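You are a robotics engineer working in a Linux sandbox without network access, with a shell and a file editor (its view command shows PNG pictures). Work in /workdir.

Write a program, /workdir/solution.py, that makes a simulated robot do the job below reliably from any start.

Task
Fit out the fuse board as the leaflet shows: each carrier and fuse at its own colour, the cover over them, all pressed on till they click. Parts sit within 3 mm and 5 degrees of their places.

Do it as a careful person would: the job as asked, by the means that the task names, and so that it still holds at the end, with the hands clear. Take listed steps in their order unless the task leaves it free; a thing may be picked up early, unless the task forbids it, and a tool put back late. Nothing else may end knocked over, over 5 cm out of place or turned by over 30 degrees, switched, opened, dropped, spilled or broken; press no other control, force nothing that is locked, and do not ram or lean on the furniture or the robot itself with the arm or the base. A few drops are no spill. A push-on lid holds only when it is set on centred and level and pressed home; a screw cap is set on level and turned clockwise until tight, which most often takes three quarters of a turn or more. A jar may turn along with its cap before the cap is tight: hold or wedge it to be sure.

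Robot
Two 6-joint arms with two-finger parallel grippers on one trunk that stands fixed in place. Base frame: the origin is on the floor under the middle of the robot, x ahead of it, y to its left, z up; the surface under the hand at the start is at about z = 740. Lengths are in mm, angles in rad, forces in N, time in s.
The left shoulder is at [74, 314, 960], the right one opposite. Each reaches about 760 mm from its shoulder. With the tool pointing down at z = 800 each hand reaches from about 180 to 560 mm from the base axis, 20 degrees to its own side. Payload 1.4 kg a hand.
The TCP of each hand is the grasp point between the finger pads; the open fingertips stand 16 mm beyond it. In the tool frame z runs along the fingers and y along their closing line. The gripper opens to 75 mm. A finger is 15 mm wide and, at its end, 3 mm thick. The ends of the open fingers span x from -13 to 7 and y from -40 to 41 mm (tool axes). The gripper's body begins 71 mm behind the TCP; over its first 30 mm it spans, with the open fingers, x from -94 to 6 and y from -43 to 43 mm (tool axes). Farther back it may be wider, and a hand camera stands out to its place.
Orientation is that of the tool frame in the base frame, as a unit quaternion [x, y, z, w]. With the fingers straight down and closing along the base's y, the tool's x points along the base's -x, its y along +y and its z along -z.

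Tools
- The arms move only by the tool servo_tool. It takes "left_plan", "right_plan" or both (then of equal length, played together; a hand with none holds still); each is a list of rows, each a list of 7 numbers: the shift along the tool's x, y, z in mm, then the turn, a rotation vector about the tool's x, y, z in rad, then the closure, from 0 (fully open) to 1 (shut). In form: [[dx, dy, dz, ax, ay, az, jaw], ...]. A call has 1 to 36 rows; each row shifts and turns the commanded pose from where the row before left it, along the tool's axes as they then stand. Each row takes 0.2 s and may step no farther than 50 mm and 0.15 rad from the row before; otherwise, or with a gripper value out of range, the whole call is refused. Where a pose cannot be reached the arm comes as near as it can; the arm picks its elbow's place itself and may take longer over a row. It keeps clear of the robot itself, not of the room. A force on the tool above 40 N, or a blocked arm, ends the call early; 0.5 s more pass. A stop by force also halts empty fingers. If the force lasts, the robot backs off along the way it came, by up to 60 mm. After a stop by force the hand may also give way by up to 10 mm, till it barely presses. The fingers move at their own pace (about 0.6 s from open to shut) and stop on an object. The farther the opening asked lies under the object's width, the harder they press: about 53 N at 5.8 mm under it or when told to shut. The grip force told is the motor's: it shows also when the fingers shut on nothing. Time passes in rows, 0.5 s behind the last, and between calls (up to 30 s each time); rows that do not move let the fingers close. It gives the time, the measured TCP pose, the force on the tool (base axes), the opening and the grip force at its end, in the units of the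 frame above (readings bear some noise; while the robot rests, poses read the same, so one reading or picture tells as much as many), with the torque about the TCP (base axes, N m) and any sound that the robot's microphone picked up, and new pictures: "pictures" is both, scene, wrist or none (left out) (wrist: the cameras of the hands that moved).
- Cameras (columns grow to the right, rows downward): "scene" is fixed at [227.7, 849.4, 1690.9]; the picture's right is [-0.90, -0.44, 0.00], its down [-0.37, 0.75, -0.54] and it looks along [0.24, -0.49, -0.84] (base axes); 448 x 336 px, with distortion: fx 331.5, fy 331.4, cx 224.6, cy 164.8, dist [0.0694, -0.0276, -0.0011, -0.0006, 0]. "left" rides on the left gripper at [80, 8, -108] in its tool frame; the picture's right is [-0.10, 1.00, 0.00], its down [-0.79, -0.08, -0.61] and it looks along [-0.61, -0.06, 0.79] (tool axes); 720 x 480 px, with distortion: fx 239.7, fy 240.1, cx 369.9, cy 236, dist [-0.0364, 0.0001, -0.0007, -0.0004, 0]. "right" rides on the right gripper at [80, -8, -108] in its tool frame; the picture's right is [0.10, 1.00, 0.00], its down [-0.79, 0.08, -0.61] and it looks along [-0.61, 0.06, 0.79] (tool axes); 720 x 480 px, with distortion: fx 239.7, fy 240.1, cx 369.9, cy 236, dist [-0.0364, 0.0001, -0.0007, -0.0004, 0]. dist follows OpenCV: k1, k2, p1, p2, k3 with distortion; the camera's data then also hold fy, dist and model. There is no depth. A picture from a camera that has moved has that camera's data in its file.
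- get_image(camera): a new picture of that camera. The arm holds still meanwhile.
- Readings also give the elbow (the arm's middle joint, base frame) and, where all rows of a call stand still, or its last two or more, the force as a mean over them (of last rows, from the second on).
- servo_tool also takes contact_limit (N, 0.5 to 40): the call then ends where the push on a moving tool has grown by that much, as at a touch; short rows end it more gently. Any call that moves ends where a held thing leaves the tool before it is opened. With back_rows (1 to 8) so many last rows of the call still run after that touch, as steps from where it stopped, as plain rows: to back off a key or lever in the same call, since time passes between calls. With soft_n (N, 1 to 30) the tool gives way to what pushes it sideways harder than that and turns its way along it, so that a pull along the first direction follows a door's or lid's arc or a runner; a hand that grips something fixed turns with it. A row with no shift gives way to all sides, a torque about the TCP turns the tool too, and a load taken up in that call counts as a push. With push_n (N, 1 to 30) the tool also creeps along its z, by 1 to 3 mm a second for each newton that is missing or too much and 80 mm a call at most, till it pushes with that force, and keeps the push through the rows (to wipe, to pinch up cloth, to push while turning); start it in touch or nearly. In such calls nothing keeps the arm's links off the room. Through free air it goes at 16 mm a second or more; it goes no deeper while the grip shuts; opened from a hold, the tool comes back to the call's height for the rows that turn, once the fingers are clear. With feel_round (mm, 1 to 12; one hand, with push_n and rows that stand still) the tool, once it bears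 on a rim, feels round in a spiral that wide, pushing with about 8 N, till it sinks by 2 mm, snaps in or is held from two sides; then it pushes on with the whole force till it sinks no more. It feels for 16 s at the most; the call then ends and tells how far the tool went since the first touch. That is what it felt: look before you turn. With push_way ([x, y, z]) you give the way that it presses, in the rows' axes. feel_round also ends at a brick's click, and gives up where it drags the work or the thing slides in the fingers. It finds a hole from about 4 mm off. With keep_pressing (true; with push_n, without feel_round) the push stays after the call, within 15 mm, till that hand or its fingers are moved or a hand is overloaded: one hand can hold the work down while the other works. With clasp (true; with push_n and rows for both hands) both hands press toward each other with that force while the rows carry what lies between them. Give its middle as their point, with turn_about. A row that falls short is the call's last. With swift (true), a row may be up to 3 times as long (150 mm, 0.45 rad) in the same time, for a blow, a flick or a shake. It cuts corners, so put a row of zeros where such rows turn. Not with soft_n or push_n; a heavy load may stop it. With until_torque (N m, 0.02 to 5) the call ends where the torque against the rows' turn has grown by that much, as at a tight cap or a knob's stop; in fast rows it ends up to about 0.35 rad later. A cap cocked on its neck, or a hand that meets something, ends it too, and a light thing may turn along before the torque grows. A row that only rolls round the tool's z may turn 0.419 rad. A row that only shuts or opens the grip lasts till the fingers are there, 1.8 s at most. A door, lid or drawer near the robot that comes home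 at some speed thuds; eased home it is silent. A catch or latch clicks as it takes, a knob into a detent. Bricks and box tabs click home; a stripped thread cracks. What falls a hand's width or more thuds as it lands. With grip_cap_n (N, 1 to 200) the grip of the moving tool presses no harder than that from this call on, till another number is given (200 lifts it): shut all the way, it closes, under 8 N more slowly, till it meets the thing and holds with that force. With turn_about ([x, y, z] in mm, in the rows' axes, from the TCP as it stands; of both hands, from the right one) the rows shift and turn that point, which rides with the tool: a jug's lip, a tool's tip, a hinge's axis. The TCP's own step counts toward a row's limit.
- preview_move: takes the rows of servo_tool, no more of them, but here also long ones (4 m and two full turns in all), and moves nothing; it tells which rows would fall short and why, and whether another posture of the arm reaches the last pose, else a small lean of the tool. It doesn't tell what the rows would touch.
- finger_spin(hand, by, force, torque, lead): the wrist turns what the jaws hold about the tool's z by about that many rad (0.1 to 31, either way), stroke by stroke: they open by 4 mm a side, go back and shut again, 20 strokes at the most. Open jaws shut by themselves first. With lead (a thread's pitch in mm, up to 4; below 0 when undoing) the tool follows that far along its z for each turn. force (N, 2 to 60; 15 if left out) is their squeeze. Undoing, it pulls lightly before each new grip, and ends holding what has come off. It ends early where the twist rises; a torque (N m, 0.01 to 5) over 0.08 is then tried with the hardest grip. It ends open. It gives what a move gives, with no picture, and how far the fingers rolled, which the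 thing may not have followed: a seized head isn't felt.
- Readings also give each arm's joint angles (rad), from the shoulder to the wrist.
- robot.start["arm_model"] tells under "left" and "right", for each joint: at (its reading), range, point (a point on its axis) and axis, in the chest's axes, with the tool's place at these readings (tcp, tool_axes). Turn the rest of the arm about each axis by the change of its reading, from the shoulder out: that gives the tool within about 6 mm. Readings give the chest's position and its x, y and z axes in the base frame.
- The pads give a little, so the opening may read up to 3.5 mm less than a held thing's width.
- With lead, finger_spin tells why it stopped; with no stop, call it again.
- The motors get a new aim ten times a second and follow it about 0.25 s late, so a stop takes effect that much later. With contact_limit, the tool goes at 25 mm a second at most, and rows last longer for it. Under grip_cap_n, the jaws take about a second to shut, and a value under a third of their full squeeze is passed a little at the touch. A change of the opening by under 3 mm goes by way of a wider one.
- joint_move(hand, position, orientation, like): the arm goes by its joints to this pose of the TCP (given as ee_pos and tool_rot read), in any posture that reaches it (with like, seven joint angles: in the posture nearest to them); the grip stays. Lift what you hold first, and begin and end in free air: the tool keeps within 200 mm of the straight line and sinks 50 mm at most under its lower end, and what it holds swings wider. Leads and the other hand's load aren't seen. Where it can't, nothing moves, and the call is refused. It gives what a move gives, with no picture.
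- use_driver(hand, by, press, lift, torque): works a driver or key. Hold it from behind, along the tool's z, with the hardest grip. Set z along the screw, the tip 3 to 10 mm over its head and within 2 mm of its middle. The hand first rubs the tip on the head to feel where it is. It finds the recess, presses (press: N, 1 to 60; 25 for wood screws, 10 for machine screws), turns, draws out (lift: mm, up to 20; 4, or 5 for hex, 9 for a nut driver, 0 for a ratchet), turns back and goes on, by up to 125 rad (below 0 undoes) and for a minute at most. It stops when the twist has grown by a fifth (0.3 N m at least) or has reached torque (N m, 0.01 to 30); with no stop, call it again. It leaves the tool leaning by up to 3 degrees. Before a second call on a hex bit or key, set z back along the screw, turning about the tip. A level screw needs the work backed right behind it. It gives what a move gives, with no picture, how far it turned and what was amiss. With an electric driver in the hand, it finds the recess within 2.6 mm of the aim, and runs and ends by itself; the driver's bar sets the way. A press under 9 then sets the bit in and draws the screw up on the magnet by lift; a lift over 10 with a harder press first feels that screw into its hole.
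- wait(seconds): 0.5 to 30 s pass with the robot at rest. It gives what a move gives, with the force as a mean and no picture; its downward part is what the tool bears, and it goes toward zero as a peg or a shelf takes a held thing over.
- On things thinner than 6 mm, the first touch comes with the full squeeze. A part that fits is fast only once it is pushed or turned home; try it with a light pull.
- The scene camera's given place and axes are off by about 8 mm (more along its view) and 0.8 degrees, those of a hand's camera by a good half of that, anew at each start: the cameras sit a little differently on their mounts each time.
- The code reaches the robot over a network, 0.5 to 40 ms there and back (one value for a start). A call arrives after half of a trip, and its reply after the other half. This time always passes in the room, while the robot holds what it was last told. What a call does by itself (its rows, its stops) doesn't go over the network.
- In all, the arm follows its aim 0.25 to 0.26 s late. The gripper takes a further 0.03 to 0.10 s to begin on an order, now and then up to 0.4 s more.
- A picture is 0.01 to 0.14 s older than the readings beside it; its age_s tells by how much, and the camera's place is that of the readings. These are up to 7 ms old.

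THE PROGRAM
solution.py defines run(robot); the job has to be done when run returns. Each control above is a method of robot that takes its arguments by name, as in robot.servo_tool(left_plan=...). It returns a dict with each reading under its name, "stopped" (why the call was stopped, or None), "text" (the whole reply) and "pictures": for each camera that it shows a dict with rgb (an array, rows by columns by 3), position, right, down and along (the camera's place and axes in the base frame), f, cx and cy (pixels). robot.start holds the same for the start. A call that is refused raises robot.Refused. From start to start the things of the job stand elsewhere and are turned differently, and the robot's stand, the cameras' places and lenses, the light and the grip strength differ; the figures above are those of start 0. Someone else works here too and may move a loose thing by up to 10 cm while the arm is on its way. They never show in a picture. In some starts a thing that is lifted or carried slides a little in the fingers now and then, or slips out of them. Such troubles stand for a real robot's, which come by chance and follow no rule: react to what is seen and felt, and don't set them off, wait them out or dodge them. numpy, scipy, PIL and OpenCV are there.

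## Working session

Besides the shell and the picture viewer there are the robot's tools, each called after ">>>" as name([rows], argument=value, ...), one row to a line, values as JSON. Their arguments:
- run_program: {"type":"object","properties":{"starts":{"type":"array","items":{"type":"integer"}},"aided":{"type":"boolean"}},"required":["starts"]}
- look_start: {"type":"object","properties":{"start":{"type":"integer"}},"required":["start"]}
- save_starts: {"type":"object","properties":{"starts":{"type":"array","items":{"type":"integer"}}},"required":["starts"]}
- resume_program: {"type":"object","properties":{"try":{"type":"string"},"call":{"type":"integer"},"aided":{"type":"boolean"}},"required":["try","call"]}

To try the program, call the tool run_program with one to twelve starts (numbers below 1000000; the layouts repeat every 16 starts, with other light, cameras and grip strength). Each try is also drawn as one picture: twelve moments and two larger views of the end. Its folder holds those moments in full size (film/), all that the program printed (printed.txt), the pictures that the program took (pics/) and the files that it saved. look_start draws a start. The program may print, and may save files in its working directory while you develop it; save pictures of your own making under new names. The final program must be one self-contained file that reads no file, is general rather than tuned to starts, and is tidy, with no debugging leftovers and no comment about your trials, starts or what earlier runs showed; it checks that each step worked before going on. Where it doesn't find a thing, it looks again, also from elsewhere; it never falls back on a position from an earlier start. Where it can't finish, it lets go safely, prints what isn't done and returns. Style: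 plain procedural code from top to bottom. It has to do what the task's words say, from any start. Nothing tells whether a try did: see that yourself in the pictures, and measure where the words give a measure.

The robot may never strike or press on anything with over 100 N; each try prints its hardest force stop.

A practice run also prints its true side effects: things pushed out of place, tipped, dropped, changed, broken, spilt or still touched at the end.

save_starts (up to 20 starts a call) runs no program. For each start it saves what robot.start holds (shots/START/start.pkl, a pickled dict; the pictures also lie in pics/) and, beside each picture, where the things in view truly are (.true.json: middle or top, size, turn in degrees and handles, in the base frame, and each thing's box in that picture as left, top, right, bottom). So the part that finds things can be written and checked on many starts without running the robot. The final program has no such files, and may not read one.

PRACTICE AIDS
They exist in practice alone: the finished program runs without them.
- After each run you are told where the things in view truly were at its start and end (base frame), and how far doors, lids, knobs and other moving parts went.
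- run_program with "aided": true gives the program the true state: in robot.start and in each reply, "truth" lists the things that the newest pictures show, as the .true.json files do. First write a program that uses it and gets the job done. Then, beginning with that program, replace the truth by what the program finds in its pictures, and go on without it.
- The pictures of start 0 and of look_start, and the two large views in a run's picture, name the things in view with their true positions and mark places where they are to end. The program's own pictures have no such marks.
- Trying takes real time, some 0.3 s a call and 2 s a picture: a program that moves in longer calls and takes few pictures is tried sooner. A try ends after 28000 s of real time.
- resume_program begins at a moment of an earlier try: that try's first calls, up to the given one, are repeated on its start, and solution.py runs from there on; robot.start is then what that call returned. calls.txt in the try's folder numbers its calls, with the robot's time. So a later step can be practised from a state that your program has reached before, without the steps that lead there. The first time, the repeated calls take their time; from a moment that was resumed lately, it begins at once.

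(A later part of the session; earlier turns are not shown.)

```bash
cd /workdir; cat p/05*.py p/06*.py p/07*.py
```

```text
# ---------------------------------------------------------------- pictures

# Outline of the finger on the +y side as the hand camera sees it, with y counted from its pad.
FINGER_OUTLINE = np.array([(-58, 0.8, -60), (-42, 0.7, -35), (-19.3, 0.5, 0), (-5.3, 0.5, 16), (5.4, 0.5, 16), (5.4, 2, 16),
                           (7.2, 6.8, -13), (7.6, 24, -54), (7.6, 24, -64)])
PALM_OUTLINE = np.array([(9, -62, -62), (9, 62, -62), (-10, 42, -125), (-10, -42, -125)])


def new_view(arm, picture):
    """A hand camera's picture with the state of the arm and the camera's calibrated pose."""
    if arm.mount is None:
        turn = Rotation.from_matrix(np.c_[picture["right"], picture["down"], picture["along"]]).as_rotvec()
        arm.mount = inverse(forward(arm.q)) @ pose(picture["position"] - arm.shoulder, turn)
    return SimpleNamespace(rgb=picture["rgb"] * arm.balance, focal=np.array([picture["f"], picture["fy"]]),
                           centre=np.array([picture["cx"], picture["cy"]]), lens=np.array(picture["dist"], float),
                           arm=arm, q=arm.q, gap=arm.gap, camera=tool_at(arm, arm.q) @ arm.mount, clear=None)


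def project(view, points):
    """Pixels of points; those outside the lens's field land far off the picture."""
    local = (np.asarray(points, float) - view.camera[:3, 3]) @ view.camera[:3, :3]
    depth = np.maximum(local[..., 2], length(local[..., :2]) / 2.8 + 1e-6)
    x, y = local[..., 0] / depth, local[..., 1] / depth
    k1, k2, p1, p2, k3 = view.lens
    r = x * x + y * y
    gain = 1 + r * (k1 + r * (k2 + r * k3))
    return view.centre + view.focal * np.stack([x * gain + 2 * p1 * x * y + p2 * (r + 2 * x * x),
                                                y * gain + 2 * p2 * x * y + p1 * (r + 2 * y * y)], -1)


def rays(view, pixels):
    ideal = (np.reshape(pixels, (-1, 1, 2)) - view.centre) / view.focal
    flat = cv2.undistortPointsIter(ideal, np.eye(3), view.lens, None, None, (3, 20, 1e-6))[:, 0]
    return unit(np.c_[flat, np.ones(len(flat))] @ view.camera[:3, :3].T)


def on_level(view, pixels, height):
    """Where the rays of these pixels come down to a height."""
    eye, ways = view.camera[:3, 3], rays(view, pixels)
    return eye + ways * ((height - eye[2]) / np.minimum(ways[:, 2:], -1e-3))


def sample(image, pixels):
    """Values of an image between its pixels; zero outside it."""
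    flat = np.float32(pixels).reshape(-1, 2)
    rows = np.resize(flat, (len(flat) // 256 + 1, 256, 2))
    values = cv2.remap(np.asarray(image, np.float32), rows, None, cv2.INTER_LINEAR)
    return values.reshape((-1,) + image.shape[2:])[:len(flat)].reshape(np.shape(pixels)[:-1] + image.shape[2:])


def finger_outlines(gap):
    return [(FINGER_OUTLINE + Y * gap / 2) * [1, side, 1] for side in (-1, 1)]


def clear_mask(view):
    """The pixels that show neither the gripper nor the picture's rim."""
    if view.clear is None:
        view.clear = np.zeros(view.rgb.shape[:2], np.uint8)
        view.clear[4:-4, 4:-4] = 1
        for outline in finger_outlines(view.gap) + [PALM_OUTLINE]:
            pixels = [np.int32(np.round(project(view, apply(view.camera @ inverse(view.arm.mount), outline))))]
            cv2.polylines(cv2.fillPoly(view.clear, pixels, 0), pixels, True, 0, 5)
    return view.clear


def in_sight(view, points, boxes=()):
    return (sample(clear_mask(view), project(view, points)) > 0.99) & ~behind(points, view.camera[:3, 3], boxes)


def along_lines(starts, ends, spacing, margin):
    """Points along straight edges, a margin short of their ends, and the edges' directions."""
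    points, ways = [], []
    for start, end in zip(np.asarray(starts, float), np.asarray(ends, float)):
        span, way = length(end - start), unit(end - start)
        steps = np.linspace(margin, span - margin, int(span / spacing) + 2)
        points.append(start + steps[:, None] * way)
        ways.append(np.tile(way, (len(steps), 1)))
    return np.vstack(points), np.vstack(ways)


def any_edge(profiles):
    return length(np.gradient(profiles, axis=1))


def find_edges(view, points, ways, reach, strength):
    """Search across projected edges: the normals, the offset of the best edge and its strength."""
    pixels = project(view, points)
    normals = unit(project(view, points + ways) - pixels)[:, ::-1] * [1, -1]
    steps = np.arange(-reach - 1, reach + 1.01, 0.5)
    profiles = sample(view.rgb, pixels[:, None] + steps[:, None] * normals[:, None])
    response = strength(cv2.GaussianBlur(profiles, (5, 1), 1.0))
    best = (response * (1 - 0.5 * (steps / reach) ** 2))[:, 2:-2].argmax(1) + 2
    before, peak, after = (response[np.arange(len(best)), best + i] for i in (-1, 0, 1))
    fine = 0.5 * (before - after) / np.minimum(before - 2 * peak + after, -1e-6)
    return normals, steps[best] + 0.5 * np.clip(fine, -1, 1), peak * (abs(fine) < 1)


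def doubt(shift, turn):
    """Covariance of a pose from its spread along and about its own axes."""
    return np.diag(np.r_[np.ones(3) * shift, np.ones(3) * turn] ** 2)


def fit_edges(view, prior, spread, outline, reaches, strength=any_edge, faintest=3.0, bleed=0.01):
    """Fit a pose, from a prior and its covariance, so that the outline lies on the picture's edges.

    outline(T) gives edge points and their directions in the thing's frame; the whole outline may
    seem wider or narrower by about bleed pixels. The result holds the pose, its covariance, and the
    number and share of the points that lie on an edge.
    """
    T, stiffness = prior, np.linalg.inv(block_diag(spread, bleed ** 2))
    for reach in reaches:
        local, ways = outline(T)
        if len(local) < 6:
            return SimpleNamespace(pose=prior, spread=spread, hits=0, share=0.0)
        points = apply(T, local)
        normals, offsets, peaks = find_edges(view, points, ways @ T[:3, :3].T, reach, strength)
        moved = project(view, points[:, None] + T[:3, :3].T * 0.01) - project(view, points)[:, None]
        slopes = (moved * normals[:, None]).sum(2) * 100
        rates = np.c_[slopes, np.cross(local, slopes), np.ones(len(local))]
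        step, away = np.zeros(7), np.r_[as_vector(inverse(prior) @ T), 0]
        for scale in np.array([1, 0.6, 0.4, 0.25, 0.2, 0.2]) * reach:
            weights = (peaks > faintest) / (1 + ((offsets - rates @ step) / scale) ** 2) / (1.3 + scale ** 2)
            information = (rates.T * weights) @ rates + stiffness
            step = np.linalg.solve(information, (rates.T * weights) @ offsets - stiffness @ away)
        T = T @ pose(step[:3], step[3:6])
    hits = ((peaks > faintest) & (abs(offsets - rates @ step) < np.maximum(0.7, 0.65 * length(slopes)))).sum()
    return SimpleNamespace(pose=T, spread=np.linalg.inv(information)[:6, :6], hits=hits, share=hits / len(local))


def calibrate_camera(arm, views):
    """Find how the camera sits on the hand from the open, dark fingers, and make the table look grey."""
    shadow = SimpleNamespace(**vars(views[0]))
    brightest = np.max([view.rgb.max(2) / np.median(view.rgb.max(2)) for view in views], 0)
    shadow.rgb, shadow.camera = np.dstack([np.minimum(brightest, 1.05) * 200] * 3), arm.mount
    left, right = finger_outlines(shadow.gap)
    edges = along_lines([*left[2:], *right[1:-1]], [*left[1:-1], *right[2:]], 5, 0.5)
    fit = fit_edges(shadow, np.eye(4), doubt(5, 0.006), lambda T: edges, (40, 25, 12, 6, 3, 2),
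                    lambda profiles: np.gradient(profiles[..., 0], axis=1))
    arm.mount = arm.finger_mount = inverse(fit.pose) @ arm.mount if fit.share > 0.4 else arm.mount
    table, shown = grid((300, 620), (-300, 700), 0, 20).reshape(-1, 3), []
    for view in views:
        view.camera = tool_at(arm, view.q) @ arm.mount
        shown.extend(sample(view.rgb, project(view, table))[in_sight(view, table)])
    arm.balance = np.float32(TABLE_GREY / np.percentile(shown, 60, axis=0))
    for view in views:
        view.rgb *= arm.balance


# ---------------------------------------------------------------- colours

TABLE_GREY = 170.0
# Hue and its tolerance in degrees, and the least saturation, once the table has been made grey.
TINTS = {"green": (130, 35, 0.3), "yellow": (52, 10, 0.42), "red": (358, 13, 0.45), "blue": (222, 20, 0.44),
         "brown": (24, 12, 0.43), "brass": (36, 11, 0.5), "wood": (20, 22, 0.12)}


def has_tint(rgb, colour, shade=False, glare=False):
    """Which pixels have a colour. In the shade it may be much darker and off in hue, under glare paler."""
    hue, tolerance, least = TINTS[colour]
    h, s, v = cv2.split(cv2.cvtColor(rgb / TABLE_GREY, cv2.COLOR_RGB2HSV))
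    rich = (s > least) & (s * v > least / (9 if shade else 4)) | glare & (s * v > 0.3) & (v > 1)
    return rich & (abs((h - hue + 180) % 360 - 180) < tolerance + shade * np.interp(s, (0.6, 0.75), (0, 12)))


def patches(view, colour):
    """Middles and areas of the patches of one colour."""
    mask = cv2.morphologyEx(has_tint(view.rgb, colour) * clear_mask(view), cv2.MORPH_CLOSE, np.ones((5, 5)))
    _, _, stats, middles = cv2.connectedComponentsWithStats(mask)
    big = 1 + np.flatnonzero(stats[1:, cv2.CC_STAT_AREA] >= 6)
    return middles[big], stats[big, cv2.CC_STAT_AREA]

# ---------------------------------------------------------------- the board

# The board's frame lies on the table under the middle of the four blocks, x from green to blue.
BLOCK_X = np.array([-81.0, -27.0, 27.0, 81.0])
BLOCK_TOP, PLATE_TOP, LABEL_Y = 36.7, 18.7, -58.25
MARKS = np.array([(x, 0, BLOCK_TOP) for x in BLOCK_X] + [(x, LABEL_Y, PLATE_TOP) for x in BLOCK_X])
SQUARE = np.array([(-1, -1, 0), (1, -1, 0), (1, 1, 0), (-1, 1, 0)])


def rectangle(middle, half_x, half_y, spacing, facing=None):
    """Point, direction and both face normals along the rim of a solid's top or bottom face, or of a print."""
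    corners = middle + SQUARE * [half_x, half_y, 0]
    return [(point, way, *((Z, -Z) if facing is None else (facing, np.cross(way, Z))))
            for point, way in zip(*along_lines(corners, np.roll(corners, -1, 0), spacing, 3))]


BOARD_EDGES = np.vstack([rectangle(mark, 17.1, 38.1, 8, Z) for mark in MARKS[:4]]
                        + [rectangle((x, 0, PLATE_TOP), 16.9, 37.9, 8, -Z) for x in BLOCK_X]
                        + [[(corner * [16.9, 37.9, 0] + (x, 0, z), Z, corner * X, corner * Y)
                            for x in BLOCK_X for z in (23, 27, 31) for corner in SQUARE]]
                        + [rectangle(mark, 12.8, 6.8, 8) for mark in MARKS[:4]]
                        + [rectangle(mark, 23.15, 10.65, 8) for mark in MARKS[4:]]
                        + [rectangle((0, -9.5, PLATE_TOP), 124.3, 65, 10, Z), rectangle((0, -9.5, 1.2), 124.3, 65, 20, -Z)])


def board_boxes(T):
    return ([box(T, (x - 18, -39, 0), (x + 18, 39, BLOCK_TOP - 0.2)) for x in BLOCK_X]
            + [box(T, (-125, -75, 0), (125, 56, PLATE_TOP - 0.2))])


def fit_board(view, T, spread, reaches, boxes=()):
    """Edge fit of what the boxes do not hide of the board."""
    def outline(T):
        points, ways, *normals = BOARD_EDGES.swapaxes(0, 1)
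        faces_seen = (((inverse(T) @ view.camera)[:3, 3] - points) * normals).sum(2) > 0
        just_outside = apply(T, points + sum(normals) * [1.4, 1.4, 0])
        keep = (faces_seen.sum(0) == 1) & in_sight(view, just_outside, [*board_boxes(T), *boxes])
        return points[keep], ways[keep]

    return fit_edges(view, T, spread, outline, reaches, faintest=4.0)


def colours_agree(view, T, boxes):
    """Whether most of the board's stripes and labels show their colours where they should."""
    marks = apply(T, MARKS + [0, 0, 0.3] + np.outer(np.arange(8) // 4, [0, -8.5, 0]))
    right = [has_tint(sample(view.rgb, project(view, marks[i]) + CORNERS[None, ::2, :2]), COLOURS[i % 4]).any()
             for i in np.flatnonzero(in_sight(view, marks, [*board_boxes(T), *boxes]))]
    return 2 * sum(right) >= len(right)


def search_board(view, boxes=()):
    """Find the board anywhere in a picture by its rows of coloured stripes and labels."""
    middles = [patches(view, colour)[0] for colour in COLOURS]
    guesses = {}
    for first, second in itertools.combinations(range(8), 2):
        if first // 4 != second // 4 or not (len(middles[first % 4]) and len(middles[second % 4])):
            continue
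        for a, b in itertools.product(*(on_level(view, middles[i % 4], MARKS[i, 2]) for i in (first, second))):
            scale = length(b - a) / length(MARKS[second] - MARKS[first])
            if 0.65 < scale < 1.5:
                T = pose(a, Z * np.arctan2(*(b - a)[1::-1]))
                expected = project(view, apply(T, (MARKS - MARKS[first]) * scale))
                pairs = tuple((i, j) for i in range(8) for j, miss in enumerate(length(middles[i % 4] - expected[i]))
                              if miss < 0.3 * length(expected[1] - expected[2]))
                guesses[pairs] = T @ pose(-MARKS[first])
    fits = []
    for pairs in sorted(guesses, key=lambda pairs: -len(dict(pairs)))[:12]:
        if len(dict(pairs)) < 3 or any(fit.share > 0.8 for fit in fits):
            break
        marks, pixels = MARKS[[i for i, _ in pairs]], [middles[i % 4][j] for i, j in pairs]

        def shifted(x):
            return view.camera @ pose(x[:3] * 60, x[3:] * 0.08) @ inverse(view.camera) @ guesses[pairs]

        x = least_squares(lambda x: np.r_[(project(view, apply(shifted(x), marks)) - pixels).ravel(), x],
                          np.zeros(6), loss="soft_l1", max_nfev=25).x
        fit = fit_board(view, shifted(x), doubt(25, 0.1), (6, 4, 3, 2, 2), boxes)
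        upright = fit.pose[2, 2] > 0.97 and abs(fit.pose[2, 3]) < 80
        if upright and fit.hits > 45 and fit.share > 0.66 and colours_agree(view, fit.pose, boxes):
            fits.append(fit)
    return max(fits, key=lambda fit: fit.hits, default=None)


def calibrate(world, views):
    """Fit both arms' base poses and joint zeros, and the board's pose, to sightings of the board."""
    spread = np.array([10, 4, 7, 0.006, 0.01, 0.008, 0.012, 0.02, 0.06, 0.03, 0.06, 0.003, 0.003, 0.003])
    sightings = []
    for arm in world.arms:
        own = [view for view in views if view.arm is arm]
        weights = []
        for view in own:
            T = inverse(view.board)
            lever = np.block([[T[:3, :3], np.cross(T[:3, 3], T[:3, :3].T).T], [np.zeros((3, 3)), T[:3, :3]]])
            play = lever * [0.7, 0.7, 0.7, 0.003, 0.003, 0.003]
            weights.append(np.linalg.inv(np.linalg.cholesky(view.spread + play @ play.T)))
        sightings.append((np.reshape([view.q for view in own], (-1, 6)),
                          np.reshape([view.board for view in own], (-1, 4, 4)), np.reshape(weights, (-1, 6, 6))))

    def misses(x):
        world.board = pose([*x[:2] * 10, 0], Z * x[2] / 30)
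        seeming = raised(world.board, 1.0)      # blur makes the board look a little larger, and so nearer
        result = [x[3:]]
        for arm, errors, (q, seen, weights) in zip(world.arms, x[3:].reshape(2, -1) * spread, sightings):
            arm.base = pose(arm.shoulder - TABLE_HEIGHT * Z + errors[:3], errors[3:6] - 0.018 * Y)
            arm.zero, arm.mount = np.r_[0, errors[6:11]], pose(turn=errors[11:]) @ arm.finger_mount
            miss = as_vector(inverse(tool_at(arm, q) @ arm.mount @ seen) @ seeming) if len(q) else q
            result.append(np.einsum("nij,nj->ni", weights, miss).ravel())
        return np.concatenate(result)

    nearest = min(views, key=lambda view: length(view.board[:3, 3]))
    T = nearest.camera @ nearest.board
    x = np.r_[T[:2, 3] / 10, np.arctan2(T[1, 0], T[0, 0]) * 30, np.zeros(2 * len(spread))]
    for loss in ("soft_l1", "cauchy"):
        x = least_squares(misses, x, loss=loss, f_scale=3, max_nfev=30).x
    misses(x)
    world.misses = misses(x)  #D



# ---------------------------------------------------------------- the parts

def new_part(kind, colour, body, metal=(), rests=(), seat=(0, 0, 0)):
    """A part's frame lies in the middle of its body, x along it and z up as it is to be seated.

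    metal lists the corners of boxes that stand out from the body. Each rest is a way the part can
    lie on a level surface: its turn about x and about y, and the height of its middle.
    """
    hull = ConvexHull(body)
    bare_ends = (kind == "fuse") & (abs(hull.equations[:, 0]) > 0.9)
    return SimpleNamespace(kind=kind, colour=colour, name=kind if kind == "cover" else f"{colour} {kind}",
                           hull=hull, painted=~bare_ends, half=body.max(0), rests=rests,
                           metal=[box(np.eye(4), *np.sort(corners, 0)) for corners in metal],
                           seat=pose(seat, Z * np.pi / 2 * (kind != "cover")), pose=None, tumbled=False, seated=False)


def rings(*profile):
    angles = np.arange(20) * np.pi / 10
    return np.array([(radius * np.cos(a), radius * np.sin(a), height) for radius, height in profile for a in angles])


def new_carrier(index):
    rounding = unit(CORNERS[1:] + 1) * 2.5
    body = (CORNERS[:, None] * ([31.5, 10.5, 4.5] + rounding)).reshape(-1, 3)
    pin = 16 + 3 * index
    one_end = np.array([[(17, -8, 7), (23, 8, 12)], [(17, 7.5, 10), (23, 10.3, 20)], [(17, -10.3, 10), (23, -7.5, 20)],
                        [(26.7, -5, 7), (28.5, 5, 17)], [(pin - 2, -2, -21), (pin + 2, 2, -7)]])
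    rests = [(0, 0, 21), (np.pi / 2, 0, 13), (0.87, 0, 14), (np.pi, 0, 20), (0, 0, 7)]
    return new_part("carrier", COLOURS[index], body, [*one_end, *one_end * [-1, 1, 1]], rests,
                    (BLOCK_X[index], 0, BLOCK_TOP + 7))


def new_fuse(index):
    caps = [[(14.7 * side, -6.3, -6.3), (25.5 * side, 6.3, 6.3)] for side in (-1, 1)]
    return new_part("fuse", COLOURS[index], rings((6.5, -14.7), (6.5, 14.7))[:, ::-1], caps, [(0, 0, 7), (0, 0, 3)],
                    (BLOCK_X[index], 0, 64))


def new_cover():
    return new_part("cover", "brown", CORNERS * [102, 42, 30], [[(-12, -12, 30), (12, 12, 56)]], [(0, 0, 30)],
                    (0, 0, PLATE_TOP + 30))


KNOB = new_part("knob", "brown", rings((11.5, 30), (14, 42), (14, 53), (11, 56)))


def mark(part):
    """The middle of what is coloured on a part, in its frame."""
    return 44.0 * Z * (part.kind == "cover")


def part_boxes(part, T):
    return [(T, part.half)] + [(T @ middle, half) for middle, half in part.metal]


def part_outline(part, eye):
    """Points and directions round what the eye, given in the part's frame, sees of its body."""
    hull = part.hull
    seen = part.painted & (hull.equations @ np.r_[eye, 1] > 0)
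    face, corner = np.nonzero(seen[:, None] & ~seen[hull.neighbors])
    if not len(face):
        return np.zeros((2, 0, 3))
    start, end, inner = (hull.points[hull.simplices[face, (corner + i) % 3]] for i in (1, 2, 0))
    ways = unit(end - start) * np.sign((np.cross(end - start, inner - start) * (eye - start)).sum(1))[:, None]
    reached = np.r_[0, np.cumsum(length(end - start))]
    steps = np.linspace(0, reached[-1], 50 + int(reached[-1] / 6), endpoint=False)
    share, edge = np.modf(np.interp(steps, reached, range(len(reached))))
    edge = edge.astype(int)
    return start[edge] + share[:, None] * (end - start)[edge], ways[edge]


def fit_part(view, part, T, spread, reach):
    """Edge fit of a part that is at most so many mm from T."""
    def outline(T):
        eye = (inverse(T) @ view.camera)[:3, 3]
        points, ways = part_outline(part, eye)
        keep = in_sight(view, apply(T, points))
        if part.kind != "fuse":
            keep &= ~behind(points, eye, [(middle, half + 0.8) for middle, half in part.metal])
        return points[keep], ways[keep]

    def paint_begins(profiles):
        hue = np.cos(np.radians(TINTS[part.colour][0] - np.array([0, 120, 240])))
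        richness = 100 * (profiles @ hue) / (profiles.mean(2) + 20)
        painted = np.pad(has_tint(profiles, part.colour, shade=True), ((0, 0), (5, 5)), "edge")
        change = np.gradient(richness, axis=1) + 30 * any_edge(np.log(profiles + 30))
        return change * cv2.blur(0.3 + (painted[:, 10:] & ~painted[:, :-10]), (5, 1))

    def faint_edge(profiles):
        change = np.gradient(profiles, axis=1)
        change = cv2.blur(change / np.sqrt(1 + length(change) / 2)[..., None], (1, 7))
        greening = cv2.blur(change @ [-1.0, 1.5, -0.5], (3, 1))
        return length(change) + 3 * greening * (part.kind == "cover")

    if part.kind == "cover":
        knob = fit_part(view, KNOB, T, spread, reach)
        if knob.share > 0.4:
            T, spread = knob.pose, knob.spread + doubt(0.7, 0)
    pixels = reach * view.focal[0] / length(T[:3, 3] - view.camera[:3, 3])
    reaches = np.round(np.geomspace(max(pixels, 3), 3, 4))
    if part.kind in ("cover", "holder"):
        return fit_edges(view, T, spread, outline, reaches, faint_edge, faintest=0.8, bleed=0.3)
    return fit_edges(view, T, spread, outline, reaches, paint_begins, bleed=1.0)


def likeness(view, part, poses):
    """For poses at about one place: how well the part's paint and brass overlap those in the picture."""
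    middle = apply(poses, part.hull.points).mean((0, 1))
    zoom = length(middle - view.camera[:3, 3]) / view.focal[0]
    corner = project(view, middle) - 60 / zoom
    window = corner + grid((0, 120), (0, 120), 0, 1)[..., :2] / zoom
    rgb, clear = sample(view.rgb, window), sample(clear_mask(view), window) > 0.99
    paint = has_tint(rgb, part.colour, glare=True)
    brass = (has_tint(rgb, "brass") | has_tint(rgb, "yellow", glare=True) & ~has_tint(rgb, "yellow")) & (part.kind == "carrier")
    paint, brass = (cv2.dilate(np.uint8(mask), cv2.getStructuringElement(1, (3, 3))) > 0 for mask in (paint, brass))
    solids = [part.hull.points] + [apply(middle, CORNERS * half) for middle, half in part.metal]
    centres = np.array([solid.mean(0) for solid in solids])
    roots = np.clip(centres, -part.half, part.half)
    corners = [np.int32((project(view, apply(poses, solid)) - corner) * zoom * 8) for solid in solids]
    scores = []
    for i, eye in enumerate((inverse(poses) @ view.camera)[:, :3, 3]):
        drawn = np.zeros((120, 120), np.uint8)
        for j in np.argsort(((centres - roots) * (eye - roots)).sum(1)):
            cv2.fillConvexPoly(drawn, cv2.convexHull(corners[j][i]), 2 * (part.kind == "carrier") if j else 1, 8, 3)
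        near = cv2.dilate(drawn, np.ones((15, 15), np.uint8)) > 0
        agreed = (drawn == 1) & paint | (drawn == 2) & brass
        scores.append((agreed & clear).sum() / (30 + (((drawn > 0) | near & (paint | brass)) & clear).sum()))
    return np.array(scores)


def rest_guesses(part, pixel, view, solids):
    """Poses in which a part seen at a pixel lies level on the table or on a solid, with how odd each would be."""
    around = (on_level(view, pixel, 25 + mark(part)[2]) + 15 * CORNERS) * [1, 1, 0] + 5 * Z
    grounds = set(np.max([(T[2, 3] + half[2]) * (distance(around, [(T, half)]) < 0)
                          for T, half in solids if half[2] < 20], 0))
    for ground, (roll, pitch, height) in itertools.product(grounds, part.rests):
        if ground + height < part.rests[1 if part.kind == "carrier" else 0][2]:
            continue
        middle = on_level(view, pixel, ground + height + mark(part)[2])[0] - mark(part)
        headings = np.arange(0, np.pi * (2 if roll % np.pi or pitch else 1), np.pi / 20)
        poses = pose(middle, np.outer(headings, Z)) @ pose(turn=(roll, pitch, 0))
        if part.kind != "cover":
            poses = [best_shifted(view, part, poses[likeness(view, part, poses).argmax()])]
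        for T in poses:
            yield T, 0.06 * sum([bool(roll or pitch), roll > 2, ground > 0 and height > part.half[2]])


def tumbled_guesses(part, pixel, views, solids):
    """The likeliest poses, of any slant, in which a part seen at a pixel of the last view leans on something."""
    rolls = (0, 0.4, 0.85, 1.25, 1.6, 2.1, 2.6, np.pi) if part.kind == "carrier" else (0,)
    angles = list(itertools.product(np.arange(24) * np.pi / 12, np.arange(-3, 4) * 0.33, rolls))
    turns = Rotation.from_euler("ZYX", angles).as_rotvec()
    core = np.outer(np.linspace(-0.8, 0.8, 5), part.half * X)
    corners = np.vstack([apply(T, CORNERS * half) for T, half in part_boxes(part, np.eye(4))])
    for height in range(10, 75, 9):
        poses = pose(on_level(views[-1], pixel, height), turns)
        sunk, floating = (room(poses, np.c_[points, np.zeros(len(points))], solids) for points in (core, corners))
        poses = poses[(sunk > 0) & (floating < 3)]
        if len(poses):
            poses = poses[np.argsort(likeness(views[-1], part, poses) + 0.03 * poses[:, 2, 2])[-10:]]
            scores = [sum(likeness(view, part, best_shifted(view, part, T)[None])[0] for view in views) for T in poses]
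            for T in poses[np.argsort(scores)[-3:]]:
                yield T, 0.09 - 0.03 * T[2, 2]


def best_shifted(view, part, T):
    poses = pose(grid((-6, 7), (-6, 7), 0, 3).reshape(-1, 3)) @ T
    return poses[likeness(view, part, poses).argmax()]


def weigh_guess(part, T, oddness, views, solids, tumbled=False):
    """Fit a guessed pose to the views, the last one last, and score how well they bear it out."""
    axes = np.kron(np.eye(2), T[:3, :3])
    spread = doubt((6, 6, 1.5), 0.15) if tumbled else doubt((6, 6, 1), (0.01, 0.01, 0.2))
    fit, scores = SimpleNamespace(pose=T, spread=axes.T @ spread @ axes), []
    for view in [views[-1], *views]:
        blur = doubt(0.3 + 0.004 * length(T[:3, 3] - view.camera[:3, 3]), 0.004)
        if part.kind == "cover":
            fit = fit_part(view, part, fit.pose.copy(), fit.spread + blur, 8)
            scores.append(likeness(view, KNOB, fit.pose[None])[0] ** 0.5 * fit.share)
        else:
            fit = fit_part(view, part, best_shifted(view, part, fit.pose), fit.spread + blur, 4)
            scores.append(likeness(view, part, fit.pose[None])[0] ** 0.7 * fit.share ** 0.3)
    fit.score = np.mean(scores[1:]) - oddness - 0.01 * abs(fit.pose[2, 3] - T[2, 3])
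    fit.pose[:3, 3] = on_level(views[-1], project(views[-1], fit.pose[:3, 3]), T[2, 3])[0]
    fit.tumbled = tumbled
    fit.score -= 0.2 * (distance(apply(fit.pose, CORNERS * part.half / 2), solids).min() < -1)
    return fit
```

```bash
cd /workdir; cat p/08*.py p/09*.py
```

```text
# ---------------------------------------------------------------- what else stands on the table

TABLE = grid((130, 950), (-520, 920), 0, 4)
LEAFLET_LEAN = 0.47
PLATFORM = box(np.eye(4), (-200, -390, -100), (170, 390, 110))      # what the arms are mounted on


def fixtures(world):
    board = [] if world.board is None else board_boxes(world.board)
    return [PLATFORM] + board + world.leaflet + [(holder.pose, holder.half) for holder in world.holders]


def obstacles(world, *ignored):
    """Boxes for all that is known to stand on the table."""
    ignored = [*ignored, *(arm.load for arm in world.arms)]
    return fixtures(world) + [piece for part in world.parts if part.pose is not None
                              and not any(part is other for other in ignored) for piece in part_boxes(part, part.pose)]


def nearest_views(views, place):
    """The views that cover a place, the nearest last."""
    return sorted([view for view in views if in_sight(view, place[None])[0]],
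                  key=lambda view: -length(view.camera[:3, 3] - place))


def track(view, part, reach, scope=0):
    """Refine the pose of a resting thing, from starts within scope. Gives the share of its outline that is seen."""
    axes = np.kron(np.eye(2), part.pose[:3, :3])
    sight = unit(view.camera[:3, 3] - part.pose[:3, 3])
    grazing, small = 1 / (sight[2] ** 2 + 0.05), part.kind in ("carrier", "fuse")
    spread = doubt((reach / 2, reach / 2, 0.12 * grazing + small * reach / 6), (0.003, 0.003, reach / 100 / grazing ** 0.5))
    starts = pose(grid((-scope, scope + 1), (-scope, scope + 1), 0, 7).reshape(-1, 3)) @ part.pose
    fit = max((fit_part(view, part, start, axes.T @ spread @ axes, reach) for start in starts),
              key=lambda fit: fit.share - 0.005 * length(fit.pose[:3, 3] - part.pose[:3, 3]))
    if small:
        # Its size tells little about its distance, so it keeps its height or, in a grazing view, its distance.
        trust = sight * [1, 1, 1 + 30 * sight[2] ** 2]
        fit.pose[:3, 3] -= sight * ((fit.pose - part.pose)[:3, 3] @ trust) / (sight @ trust)
    dbg('   track %.2f'%fit.share,as_vector(inverse(part.pose)@fit.pose)*DEG) if part.kind!='holder' else 0  #D
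    if fit.share > 0.33:
        part.pose = fit.pose
    return fit.share


def mean_over(views, images, points):
    """The mean of what the images, one for each view, show at these points; near views count most."""
    total = sum(sample(np.dstack([image * clear_mask(view), clear_mask(view)]), project(view, points))
                * (500 / length(points - view.camera[:3, 3])[..., None]) ** 4 for view, image in zip(views, images))
    return total[..., 0] / (total[..., 1] + 0.03)


def longest_run(flags):
    """The stretch of a row of shares in which they are most often above a half."""
    sums = np.r_[0, np.cumsum(flags - 0.5)]
    return slice(*np.unravel_index(np.triu(sums - sums[:, None]).argmax(), (len(sums),) * 2))


def find_table(views):
    """A tall box over the table top, which is grey from its front edge on."""
    greys = [(view.rgb.min(2) > 0.85 * view.rgb.max(2)) & (view.rgb.min(2) > 0.5 * TABLE_GREY) for view in views]
    bare = mean_over(views, greys, TABLE)
    front = longest_run(bare[abs(TABLE[:, 0, 1] - 400) < 300].mean(0)).start
    corners = TABLE[longest_run(bare[:, front:front + 30].mean(1)), front:]
    return box(np.eye(4), corners[0, 0] - 500 * Z, corners[-1, -1] + 500 * Z)


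def find_holder(views, coloured, wooden, half):
    """The oblong of this size that best covers a colourful stretch of the table, and how well it does."""
    matches = []
    for heading in np.radians(np.arange(0, 180, 3)):
        beyond = (abs(apply(pose(turn=-Z * heading), grid((-136, 137), (-136, 137), 0, 4))) - half)[..., :2]
        inner, ring = np.clip(0.5 - beyond.max(2) / 4, 0, 1), np.clip(2 - abs(beyond.max(2) - 8) / 4, 0, 1)
        inside, ends, sides = (cv2.filter2D(np.float32(image), -1, area / area.sum(), borderType=1) for image, area in
                               ((coloured, inner), (wooden, ring * beyond.argmin(2)), (wooden, ring * beyond.argmax(2))))
        match = inside - 0.5 * ends - 0.4 * sides
        matches.append((match.max(), heading, *TABLE.reshape(-1, 3)[match.argmax(), :2]))
    match, heading, x, y = max(matches)
    holders = [new_part("holder", "wood", CORNERS * half) for _ in range(5)]
    for holder, shift in zip(holders, (0, -15, 15, -30, 30)):
        holder.pose, holder.match = pose((x, y, half[2]), Z * heading) @ pose(X * shift), match
        holder.share = sum(track(view, holder, 10) for view in nearest_views(views, holder.pose[:3, 3])[-3:]) / 3
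        holder.pose = levelled(holder.pose, half[2])
    return max(holders, key=lambda holder: holder.share)


def find_holders(world, views):
    """The two wooden holders, which are more colourful than the table and differ only in size."""
    richness = [1 - view.rgb.min(2) / (view.rgb.max(2) + 1) for view in views]
    coloured, wooden = (mean_over(views, [np.interp(image, (0.12, 0.24, 0.42, 0.5), (0, 1, 1, vivid)) for image in richness],
                                  TABLE + 12 * Z) * (distance(TABLE, [world.table]) < -8) for vivid in (0.8, 0))
    world.holders, sizes = [], [(100, 37.5, 7), (115, 42.5, 11)]
    coloured[distance(TABLE, fixtures(world)) < 12] = 0
    first = find_holder(views, coloured, wooden, sizes[0])
    there = distance(TABLE, [(first.pose, first.half)]) < 40
    pairs = [[find_holder(views, coloured * area, wooden, half) for area, half in zip(areas, sizes)]
             for areas in ((there, ~there), (~there, there))]
    find_holders.pairs = pairs  #D
    best = max(pairs, key=lambda pair: pair[0].share + pair[1].share)
    world.holders = [holder for holder in best if holder.match > 0.45]


def find_leaflet(arms, views):
    """A box for the leaning leaflet: the sheet on which both hands' cameras see the same print."""
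    cells = np.array([grid((480, 1080), (-300, 780), z, 6) for z in range(40, 260, 8)])
    agreement = 1
    for arm in arms:
        own = [view for view in views if view.arm is arm]
        greys = [view.rgb.min(2) for view in own]
        details = [cv2.GaussianBlur(grey, (0, 0), 1.5) - cv2.GaussianBlur(grey, (0, 0), 6) for grey in greys]
        agreement = agreement * mean_over(own, np.clip(details, -25, 25), cells)
    matches = []
    for heading in np.radians(np.arange(-39, 40, 3)):
        T = pose((0, 240, 0), Z * heading)
        feet = apply(T, grid((450, 1000), (-700, 700), 0, 6))
        sheet = sum(sample(layer, (feet + T[:3, 0] * z * np.tan(LEAFLET_LEAN) - cells[0, 0, 0])[..., :2] / 6)
                    for layer, z in zip(agreement, cells[:, 0, 0, 2]))
        match = cv2.GaussianBlur(cv2.blur(sheet, (1, 70)), (1, 31), 5)
        matches.append((match.max(), heading, *feet.reshape(-1, 3)[match.argmax()]))
    _, heading, *foot = max(matches)
    T = pose(foot, Z * heading)
    return [box(T @ pose(turn=Y * LEAFLET_LEAN), (-3, -230, 0), (60, 230, 300)), box(T, (70, -230, 0), (200, 230, 140))]


def search_part(world, part, views):
    """Look for a part all over the table. Its pose is None if the views do not show it."""
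    marks = apply(world.board, MARKS[[i for i in range(8) if COLOURS[i % 4] == part.colour]])
    others = [piece for other in world.parts if other is not part and other.kind != "cover"
              and other.pose is not None for piece in part_boxes(other, other.pose)]
    decoys = [(T, half + 4) for T, half in others + world.leaflet] + [(pose(place), np.array([21, 21, 4])) for place in marks]
    least, most = {"carrier": (300, 4000), "fuse": (60, 900), "cover": (300, 1400)}[part.kind]
    height, places, fits = part.rests[0][2] + mark(part)[2] + 4, [], []
    for view in views:
        pixels, areas = patches(view, part.colour)
        for pixel, area in zip(pixels, areas):
            place = on_level(view, pixel, height)[0]
            way = (place - view.camera[:3, 3]) @ view.camera[:3, :3]
            if (least < area * way[2] ** 3 / length(way) / view.focal.prod() < most
                    and distance(place, [world.table]) < 0
                    and not behind(on_level(view, pixel, height - 25), view.camera[:3, 3], decoys)[0]):
                places.append((length(way) - area / 100, place, view, pixel))
    tried, solids = [], fixtures(world)
    for _, place, view, pixel in sorted(places, key=lambda entry: entry[0]):
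        if len(tried) < 8 and all(length(place - other) > 25 for other in tried):
            tried.append(place)
            eye = view.camera[:3, 3]
            pair = [other for other in nearest_views(views, place) if length(other.camera[:3, 3] - eye) > 40][-1:] + [view]
            fits += [(weigh_guess(part, *guess, pair, solids), pixel, pair)
                     for guess in rest_guesses(part, pixel, view, solids)]
    part.pose = None
    if fits:
        best, pixel, pair = max(fits, key=lambda entry: entry[0].score)
        search_part.level = best.score  #D
        if best.score < 0.65 and part.kind != "cover":
            leaning = max([best] + [weigh_guess(part, *guess, pair, solids, tumbled=True) for guess in
                                    tumbled_guesses(part, pixel, pair, solids + others)], key=lambda fit: fit.score)
            if length((abs(leaning.pose[2]) - abs(best.pose[2])) / [0.25, 0.25, 0.25, 7]) > 1:
                best = leaning
        search_part.fits = [best]+[f[0] for f in fits]  #D
        part.pose, part.tumbled = best.pose if best.score > 0.33 else None, best.tumbled


# ---------------------------------------------------------------- planning

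# Balls (x, y, z, radius) round the hand's camera, its bracket, the motor, the wrist and the finger rails.
HAND = np.array([(86, 0, -116, 23), (55, 0, -117, 12), (25, 0, -117, 12), (-44, 0, -105, 40), (-44, 0, -160, 55),
                 (-92, 0, -54, 4), *((x, y, -76, 16) for x in (-6, -32, -57, -83) for y in (-29, -10, 10, 29))], float)
PAD = np.array([0.0, 0.0, 10.0])        # the point between the fingers at which parts are held
HALF_TURNS = pose(turn=[(0, 0, 0), (0, 0, np.pi)])
LIFT = 50.0
RELAY_COST = 2.0


def finger_balls(gap):
    """Points all over the fingers."""
    z = np.array([16, 11, 6, 0, -8, -18, -30, -41, -52, -63])
    backs = np.interp(-z, (-16, 0, 52), (-5.3, -21, -95))
    thicknesses = np.interp(-z, -FINGER_OUTLINE[5:, 2], FINGER_OUTLINE[5:, 1] + 1.5)
    return np.array([(x, side * (gap / 2 + y), height, 0) for height, back, thickness in zip(z, backs, thicknesses)
                     for x in np.linspace(back, 5.5, 3 - int(back / 25)) for y in (0, thickness) for side in (-1, 1)])


def part_balls(part, T):
    """Points all over the underside of a part."""
    low = min(middle[2, 3] - half[2] for middle, half in part_boxes(part, np.eye(4)))
    points = [(x * part.half[0], y * part.half[1], low) for x in np.linspace(-1, 1, 9) for y in (-1, 0, 1)]
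    return np.c_[apply(T, np.multiply(points, [1.8 if part.kind == "fuse" else 1, 1, 1])), np.zeros(len(points))]


def room(poses, balls, boxes, floor=0.0):
    """How near the balls come to a box or to the floor, which is the table top, at each pose."""
    middles = apply(poses, balls[:, :3])
    low, high = middles.reshape(-1, 3).min(0, initial=1e4), middles.reshape(-1, 3).max(0, initial=-1e4)
    near = [(T, half) for T, half in boxes if length(T[:3, 3] - np.clip(T[:3, 3], low, high)) < length(half) + 100]
    return (np.minimum(distance(middles, near), middles[..., 2] - floor) - balls[:, 3]).min(-1)


def opening_for(width):
    return min(width + 18, 75)


def holds_for(part):
    """The ways to hold a part: tool poses in its frame, its widths between the pads, and how awkward they are."""
    if part.kind == "cover":
        ways = [(heading, (0, 0, 44), 28, 0) for heading in np.arange(12) * np.pi / 12]
    elif part.kind == "fuse":
        ground = -7 if part.pose[2, 3] < 10 else -3
        ways = [(0, (0, 0, ground), 13.5, 0), (0, (-4, 0, ground), 13.5, 0.1), (np.pi / 2, (0, 0, ground), 51, 1)]
    else:
        ways = [(0, (x, 0, 3.3), 26, (x / 15) ** 2) for x in (0, -10, 10, -24, 24)] + [(np.pi / 2, (0, 0, 2.5), 68, 0.8)]
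    holds = []
    for heading, place, width, cost in ways:
        for lean in np.radians(range(-180, 180, 6) if width == 68 else range(-66, 67, 6)):
            on_tiptoe = (6 * np.cos(lean) + 5.4 * abs(np.sin(lean))) * (part.kind == "fuse")
            holds.append((pose(place + Z * on_tiptoe, Z * heading) @ pose(turn=Y * (np.pi - lean)) @ pose(-PAD), width, cost))
    return [np.array(column) for column in zip(*holds)]


def strain(arm, poses, boxes, widths=None, slanted=False):
    """How near each tool pose is to the arm's limits or to a collision; infinite where it cannot be taken.

    With widths the fingers count too. Slanted, they may close in any direction, and it costs to pass close by things.
    """
    q = joints_for(arm, poses)
    ease = np.minimum(slack(q), slack(joints_for(arm, backed(poses, LIFT))) + 0.02)
    costs = np.interp(q[..., 2] - STRETCHED, (-0.5, 0, 0.08, 0.25), (8, 3, 0.5, 0)) + 1 + poses[..., 2, 2]
    free, chosen = np.zeros(ease.shape), (ease > 0) & ((abs(poses[..., 2, 1]) < 0.75) | slanted) & (poses[..., 2, 2] < 0)
    free[chosen] = room(poses[chosen], HAND, boxes)
    for width in () if widths is None else np.unique(widths):
        chosen = (free > 0) & (widths == width)
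        fingers = finger_balls(opening_for(width))
        passing, lowest = room(poses[chosen], fingers, boxes, floor=-20), room(poses[chosen], fingers, [])
        costs[chosen] += np.where(np.minimum(passing, lowest) > -1, slanted * 12 / np.maximum(2 + passing, 1), np.inf)
    return np.where(free > 0, costs + 0.08 / (abs(ease) + 0.04) + 5 / (abs(free) + 3), np.inf)


def blindness(arm, poses):
    """The cost of tool poses at which the camera sees the fingertips from low down."""
    return np.interp(poses[..., 2, :3] @ unit(arm.mount[:3, 3] - PAD), (-0.15, 0, 0.6), (3, 1, 0))


def pick_variants(part):
    """Turns of the part that leave it as it is or that the closing fingers undo, with their costs."""
    turns = [(0, 0, 0), (0.2, 0, 0), (-0.2, 0, 0)]
    if part.kind == "carrier" and (part.pose[2, 3] < 25 or part.pose[2, 2] < 0.98):
        turns = list(itertools.product((0, -0.2, 0.2), [0], (0, -0.25, 0.25, -0.5, 0.5)))
    elif part.kind != "fuse":
        turns = turns[:1]
    return (pose(turn=turns)[:, None] @ HALF_TURNS).reshape(-1, 4, 4), np.repeat(8 * length(np.array(turns)), 2)


def seat_variants(part):
    """The equally good poses of a seated part in the board's frame, with their costs."""
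    rolls = np.radians(np.arange(-40, 41, 8)) if part.kind == "fuse" else np.zeros(1)
    return (part.seat @ pose(turn=np.outer(rolls, X))[:, None] @ HALF_TURNS).reshape(-1, 4, 4), np.repeat(1.5 * abs(rolls), 2)


def free_spots(world, part, rests):
    """Poses of a part on bare table, in pairs that look alike, with costs for being near the edge or other things."""
    spacing, overhang = (22, 25) if part.kind == "cover" else (35, 0)
    places = pose(grid((230, 600), (-160, 620), 0, spacing).reshape(-1, 1, 3), np.outer(np.arange(6) * np.pi / 6, Z))
    outline = apply(raised(places, 10 + part.rests[0][2]), part_balls(part, np.eye(4))[:, :3])
    margin = np.minimum(distance(outline, obstacles(world, part)), 0.6 * (overhang - distance(outline, [world.table]))).min(-1)
    ways = np.vstack([pose(Z * height, X * roll) @ HALF_TURNS for roll, _, height in rests])
    return (places[margin > 12, None] @ ways).reshape(-1, 4, 4), np.repeat(15 / margin[margin > 12], len(ways))


def new_step(kind, arm, hold, width, variant=np.eye(4), target=None):
    """One handling of a part: the tool goes to grasp in the part's frame, and once shut it is at hold."""
    return SimpleNamespace(kind=kind, arm=arm, grasp=variant @ hold, hold=hold, width=width, target=target)


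def plan_step(world, part):
    """The first grasp and its goal on the easiest way to the seat, by way of up to three stops on the table."""
    holds, widths, awkwardness = holds_for(part)
    variants, variant_costs = pick_variants(part)
    seats, seat_costs = seat_variants(part)
    first, last = part.pose @ variants[:, None] @ holds, world.board @ seats[:, None] @ holds
    picks = np.array([strain(arm, first, obstacles(world), widths) + 3 * blindness(arm, first) + variant_costs[:, None]
                      + awkwardness for arm in world.arms])
    ends = np.array([1.5 * strain(arm, last, obstacles(world, part), widths) + 6 * blindness(arm, last) + seat_costs[:, None]
                     + awkwardness + np.interp(length((last - arm.base)[..., :2, 3]), (520, 720), (0, 8))
                     for arm in world.arms])
    # The fingers can take a fuse in between its clips only from the sides and fairly upright.
    picks[:, 2:, widths == 68] = ends[..., (widths == 51) | (widths == 13.5) & (abs(holds[:, 2, 0] + 0.27) > 0.42)] = np.inf
    ends += 1.5 * (widths == 68) + 30 * np.maximum(holds[:, 2, 0], 0) * (widths == 13.5)
    totals = picks.min(1, keepdims=True) + ends
    if totals.min() > RELAY_COST + 1.5 or part.tumbled:
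        rests = part.rests[:1] + [(-np.pi / 2, 0, 13), (np.pi / 2, 0, 13)] * bool(part.kind == "carrier" and part.pose[2, 2] < 0.8)
        spots, spot_costs = free_spots(world, part, rests)
        bulks = fixtures(world) + [(other.pose, other.half + 14) for other in world.parts
                                   if other is not part and other.pose is not None]
        stops = np.array([strain(arm, spots[:, None] @ holds, bulks) for arm in world.arms])
        again, onward = stops + 3 * blindness(world.arms[0], spots[:, None] @ holds) + awkwardness, ends
        for _ in range(3):
            rest = (again + onward.min(1, keepdims=True)).min((0, 2)).reshape(-1, 2).min(1).repeat(2)
            onward = np.concatenate([ends, stops + (rest + spot_costs + RELAY_COST)[:, None]], 1)
        totals = picks.min(1, keepdims=True) + onward
        totals[:, :len(seats) * part.tumbled] = np.inf
    if totals.min() == np.inf:
        return plan_pinch(world, part)
    side, goal, hold = np.unravel_index(totals.argmin(), totals.shape)
    kind, target = ("seat", seats[goal]) if goal < len(seats) else ("relay", spots[goal - len(seats)])
    new_step.info=totals.min(),''  #D
    return new_step(kind, world.arms[side], holds[hold], widths[hold], variants[picks[side, :, hold].argmin()], target)


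def pointing(arm, places, leans, rolls):
    """Tool poses at places, with the fingers leant away from the shoulder and rolled."""
    outward = places - arm.base[:3, 3]
    return (pose(places, np.multiply.outer(np.arctan2(outward[..., 1], outward[..., 0]), Z))
            @ pose(turn=np.outer(np.pi - leans, Y)) @ pose(turn=np.outer(rolls, Z)))


def pinch_places(part):
    """Where in its frame a part can be pinched, how wide it is there, and how poor a hold that gives."""
    if part.kind == "cover":
        return np.array([(*mark(part), 28, 0)])
    if part.kind == "fuse":
        return np.array([(x, 0, 0, 13.5, abs(x) / 13) for x in (0, -19, 19)])
    one_end = [(18, 0, 0, 26, 1.3), (23, 0, 0, 26, 2), (28, 0, 0, 26, 4), (0, 9, 0, 26, 4), (27.6, 0, 14, 10, 7),
               (part.metal[4][0][0, 3], 0, -18, 4, 7), (20, 9, 17, 3, 8), (20, -9, 17, 3, 8)]
    return np.array([(0, 0, 0, 26, 0), *one_end, *np.multiply(one_end, [-1, -1, 1, 1, 1])])


def plan_pinch(world, part):
    """A pinch of any slant on a part that offers no square grasp, by which to bring it to a better place."""
    arm = min(world.arms, key=lambda arm: length(part.pose[:3, 3] - arm.base[:3, 3]))
    ways = itertools.product(pinch_places(part), (0, 3, 6, 9), np.arange(-0.4, 1.4, 0.05), np.arange(-1.95, 2, 0.15))
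    *place, widths, costs, heights, leans, rolls = np.array([(*place, *stance) for place, *stance in ways]).T
    poses = raised(pointing(arm, apply(part.pose, np.transpose(place)), leans, rolls), heights) @ pose(-PAD)
    holds = inverse(part.pose) @ poses
    closing = abs(holds[:, :3, 1])
    if part.kind == "carrier":
        costs = costs + 40 * (1 - np.where(widths > 20, closing[:, 1:].max(1), closing[:, 1]))
        widths = 4 * np.round(widths * closing[:, 1:].sum(1) / 4)
    elif part.kind == "fuse":
        costs = costs + 40 * (1 - length(closing[:, 1:]))
    costs, totals = costs + 0.02 * heights ** 2 + 0.4 * leans ** 2, np.full(len(poses), np.inf)
    for batch in np.array_split(np.argsort(costs), 40):
        if costs[batch[0]] + 2 < totals.min():
            totals[batch] = costs[batch] + strain(arm, poses[batch], obstacles(world), widths[batch], slanted=True)
    if totals.min() == np.inf:
        raise Trouble("it is out of reach")
    i=totals.argmin(); new_step.info=totals[i],np.round([*np.transpose(place)[i],heights[i],leans[i],rolls[i],joints_for(arm,poses[i])[2],room(poses[i],HAND,[])],2).tolist()  #D
    return new_step("pinch", arm, holds[totals.argmin()], widths[totals.argmin()])
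```

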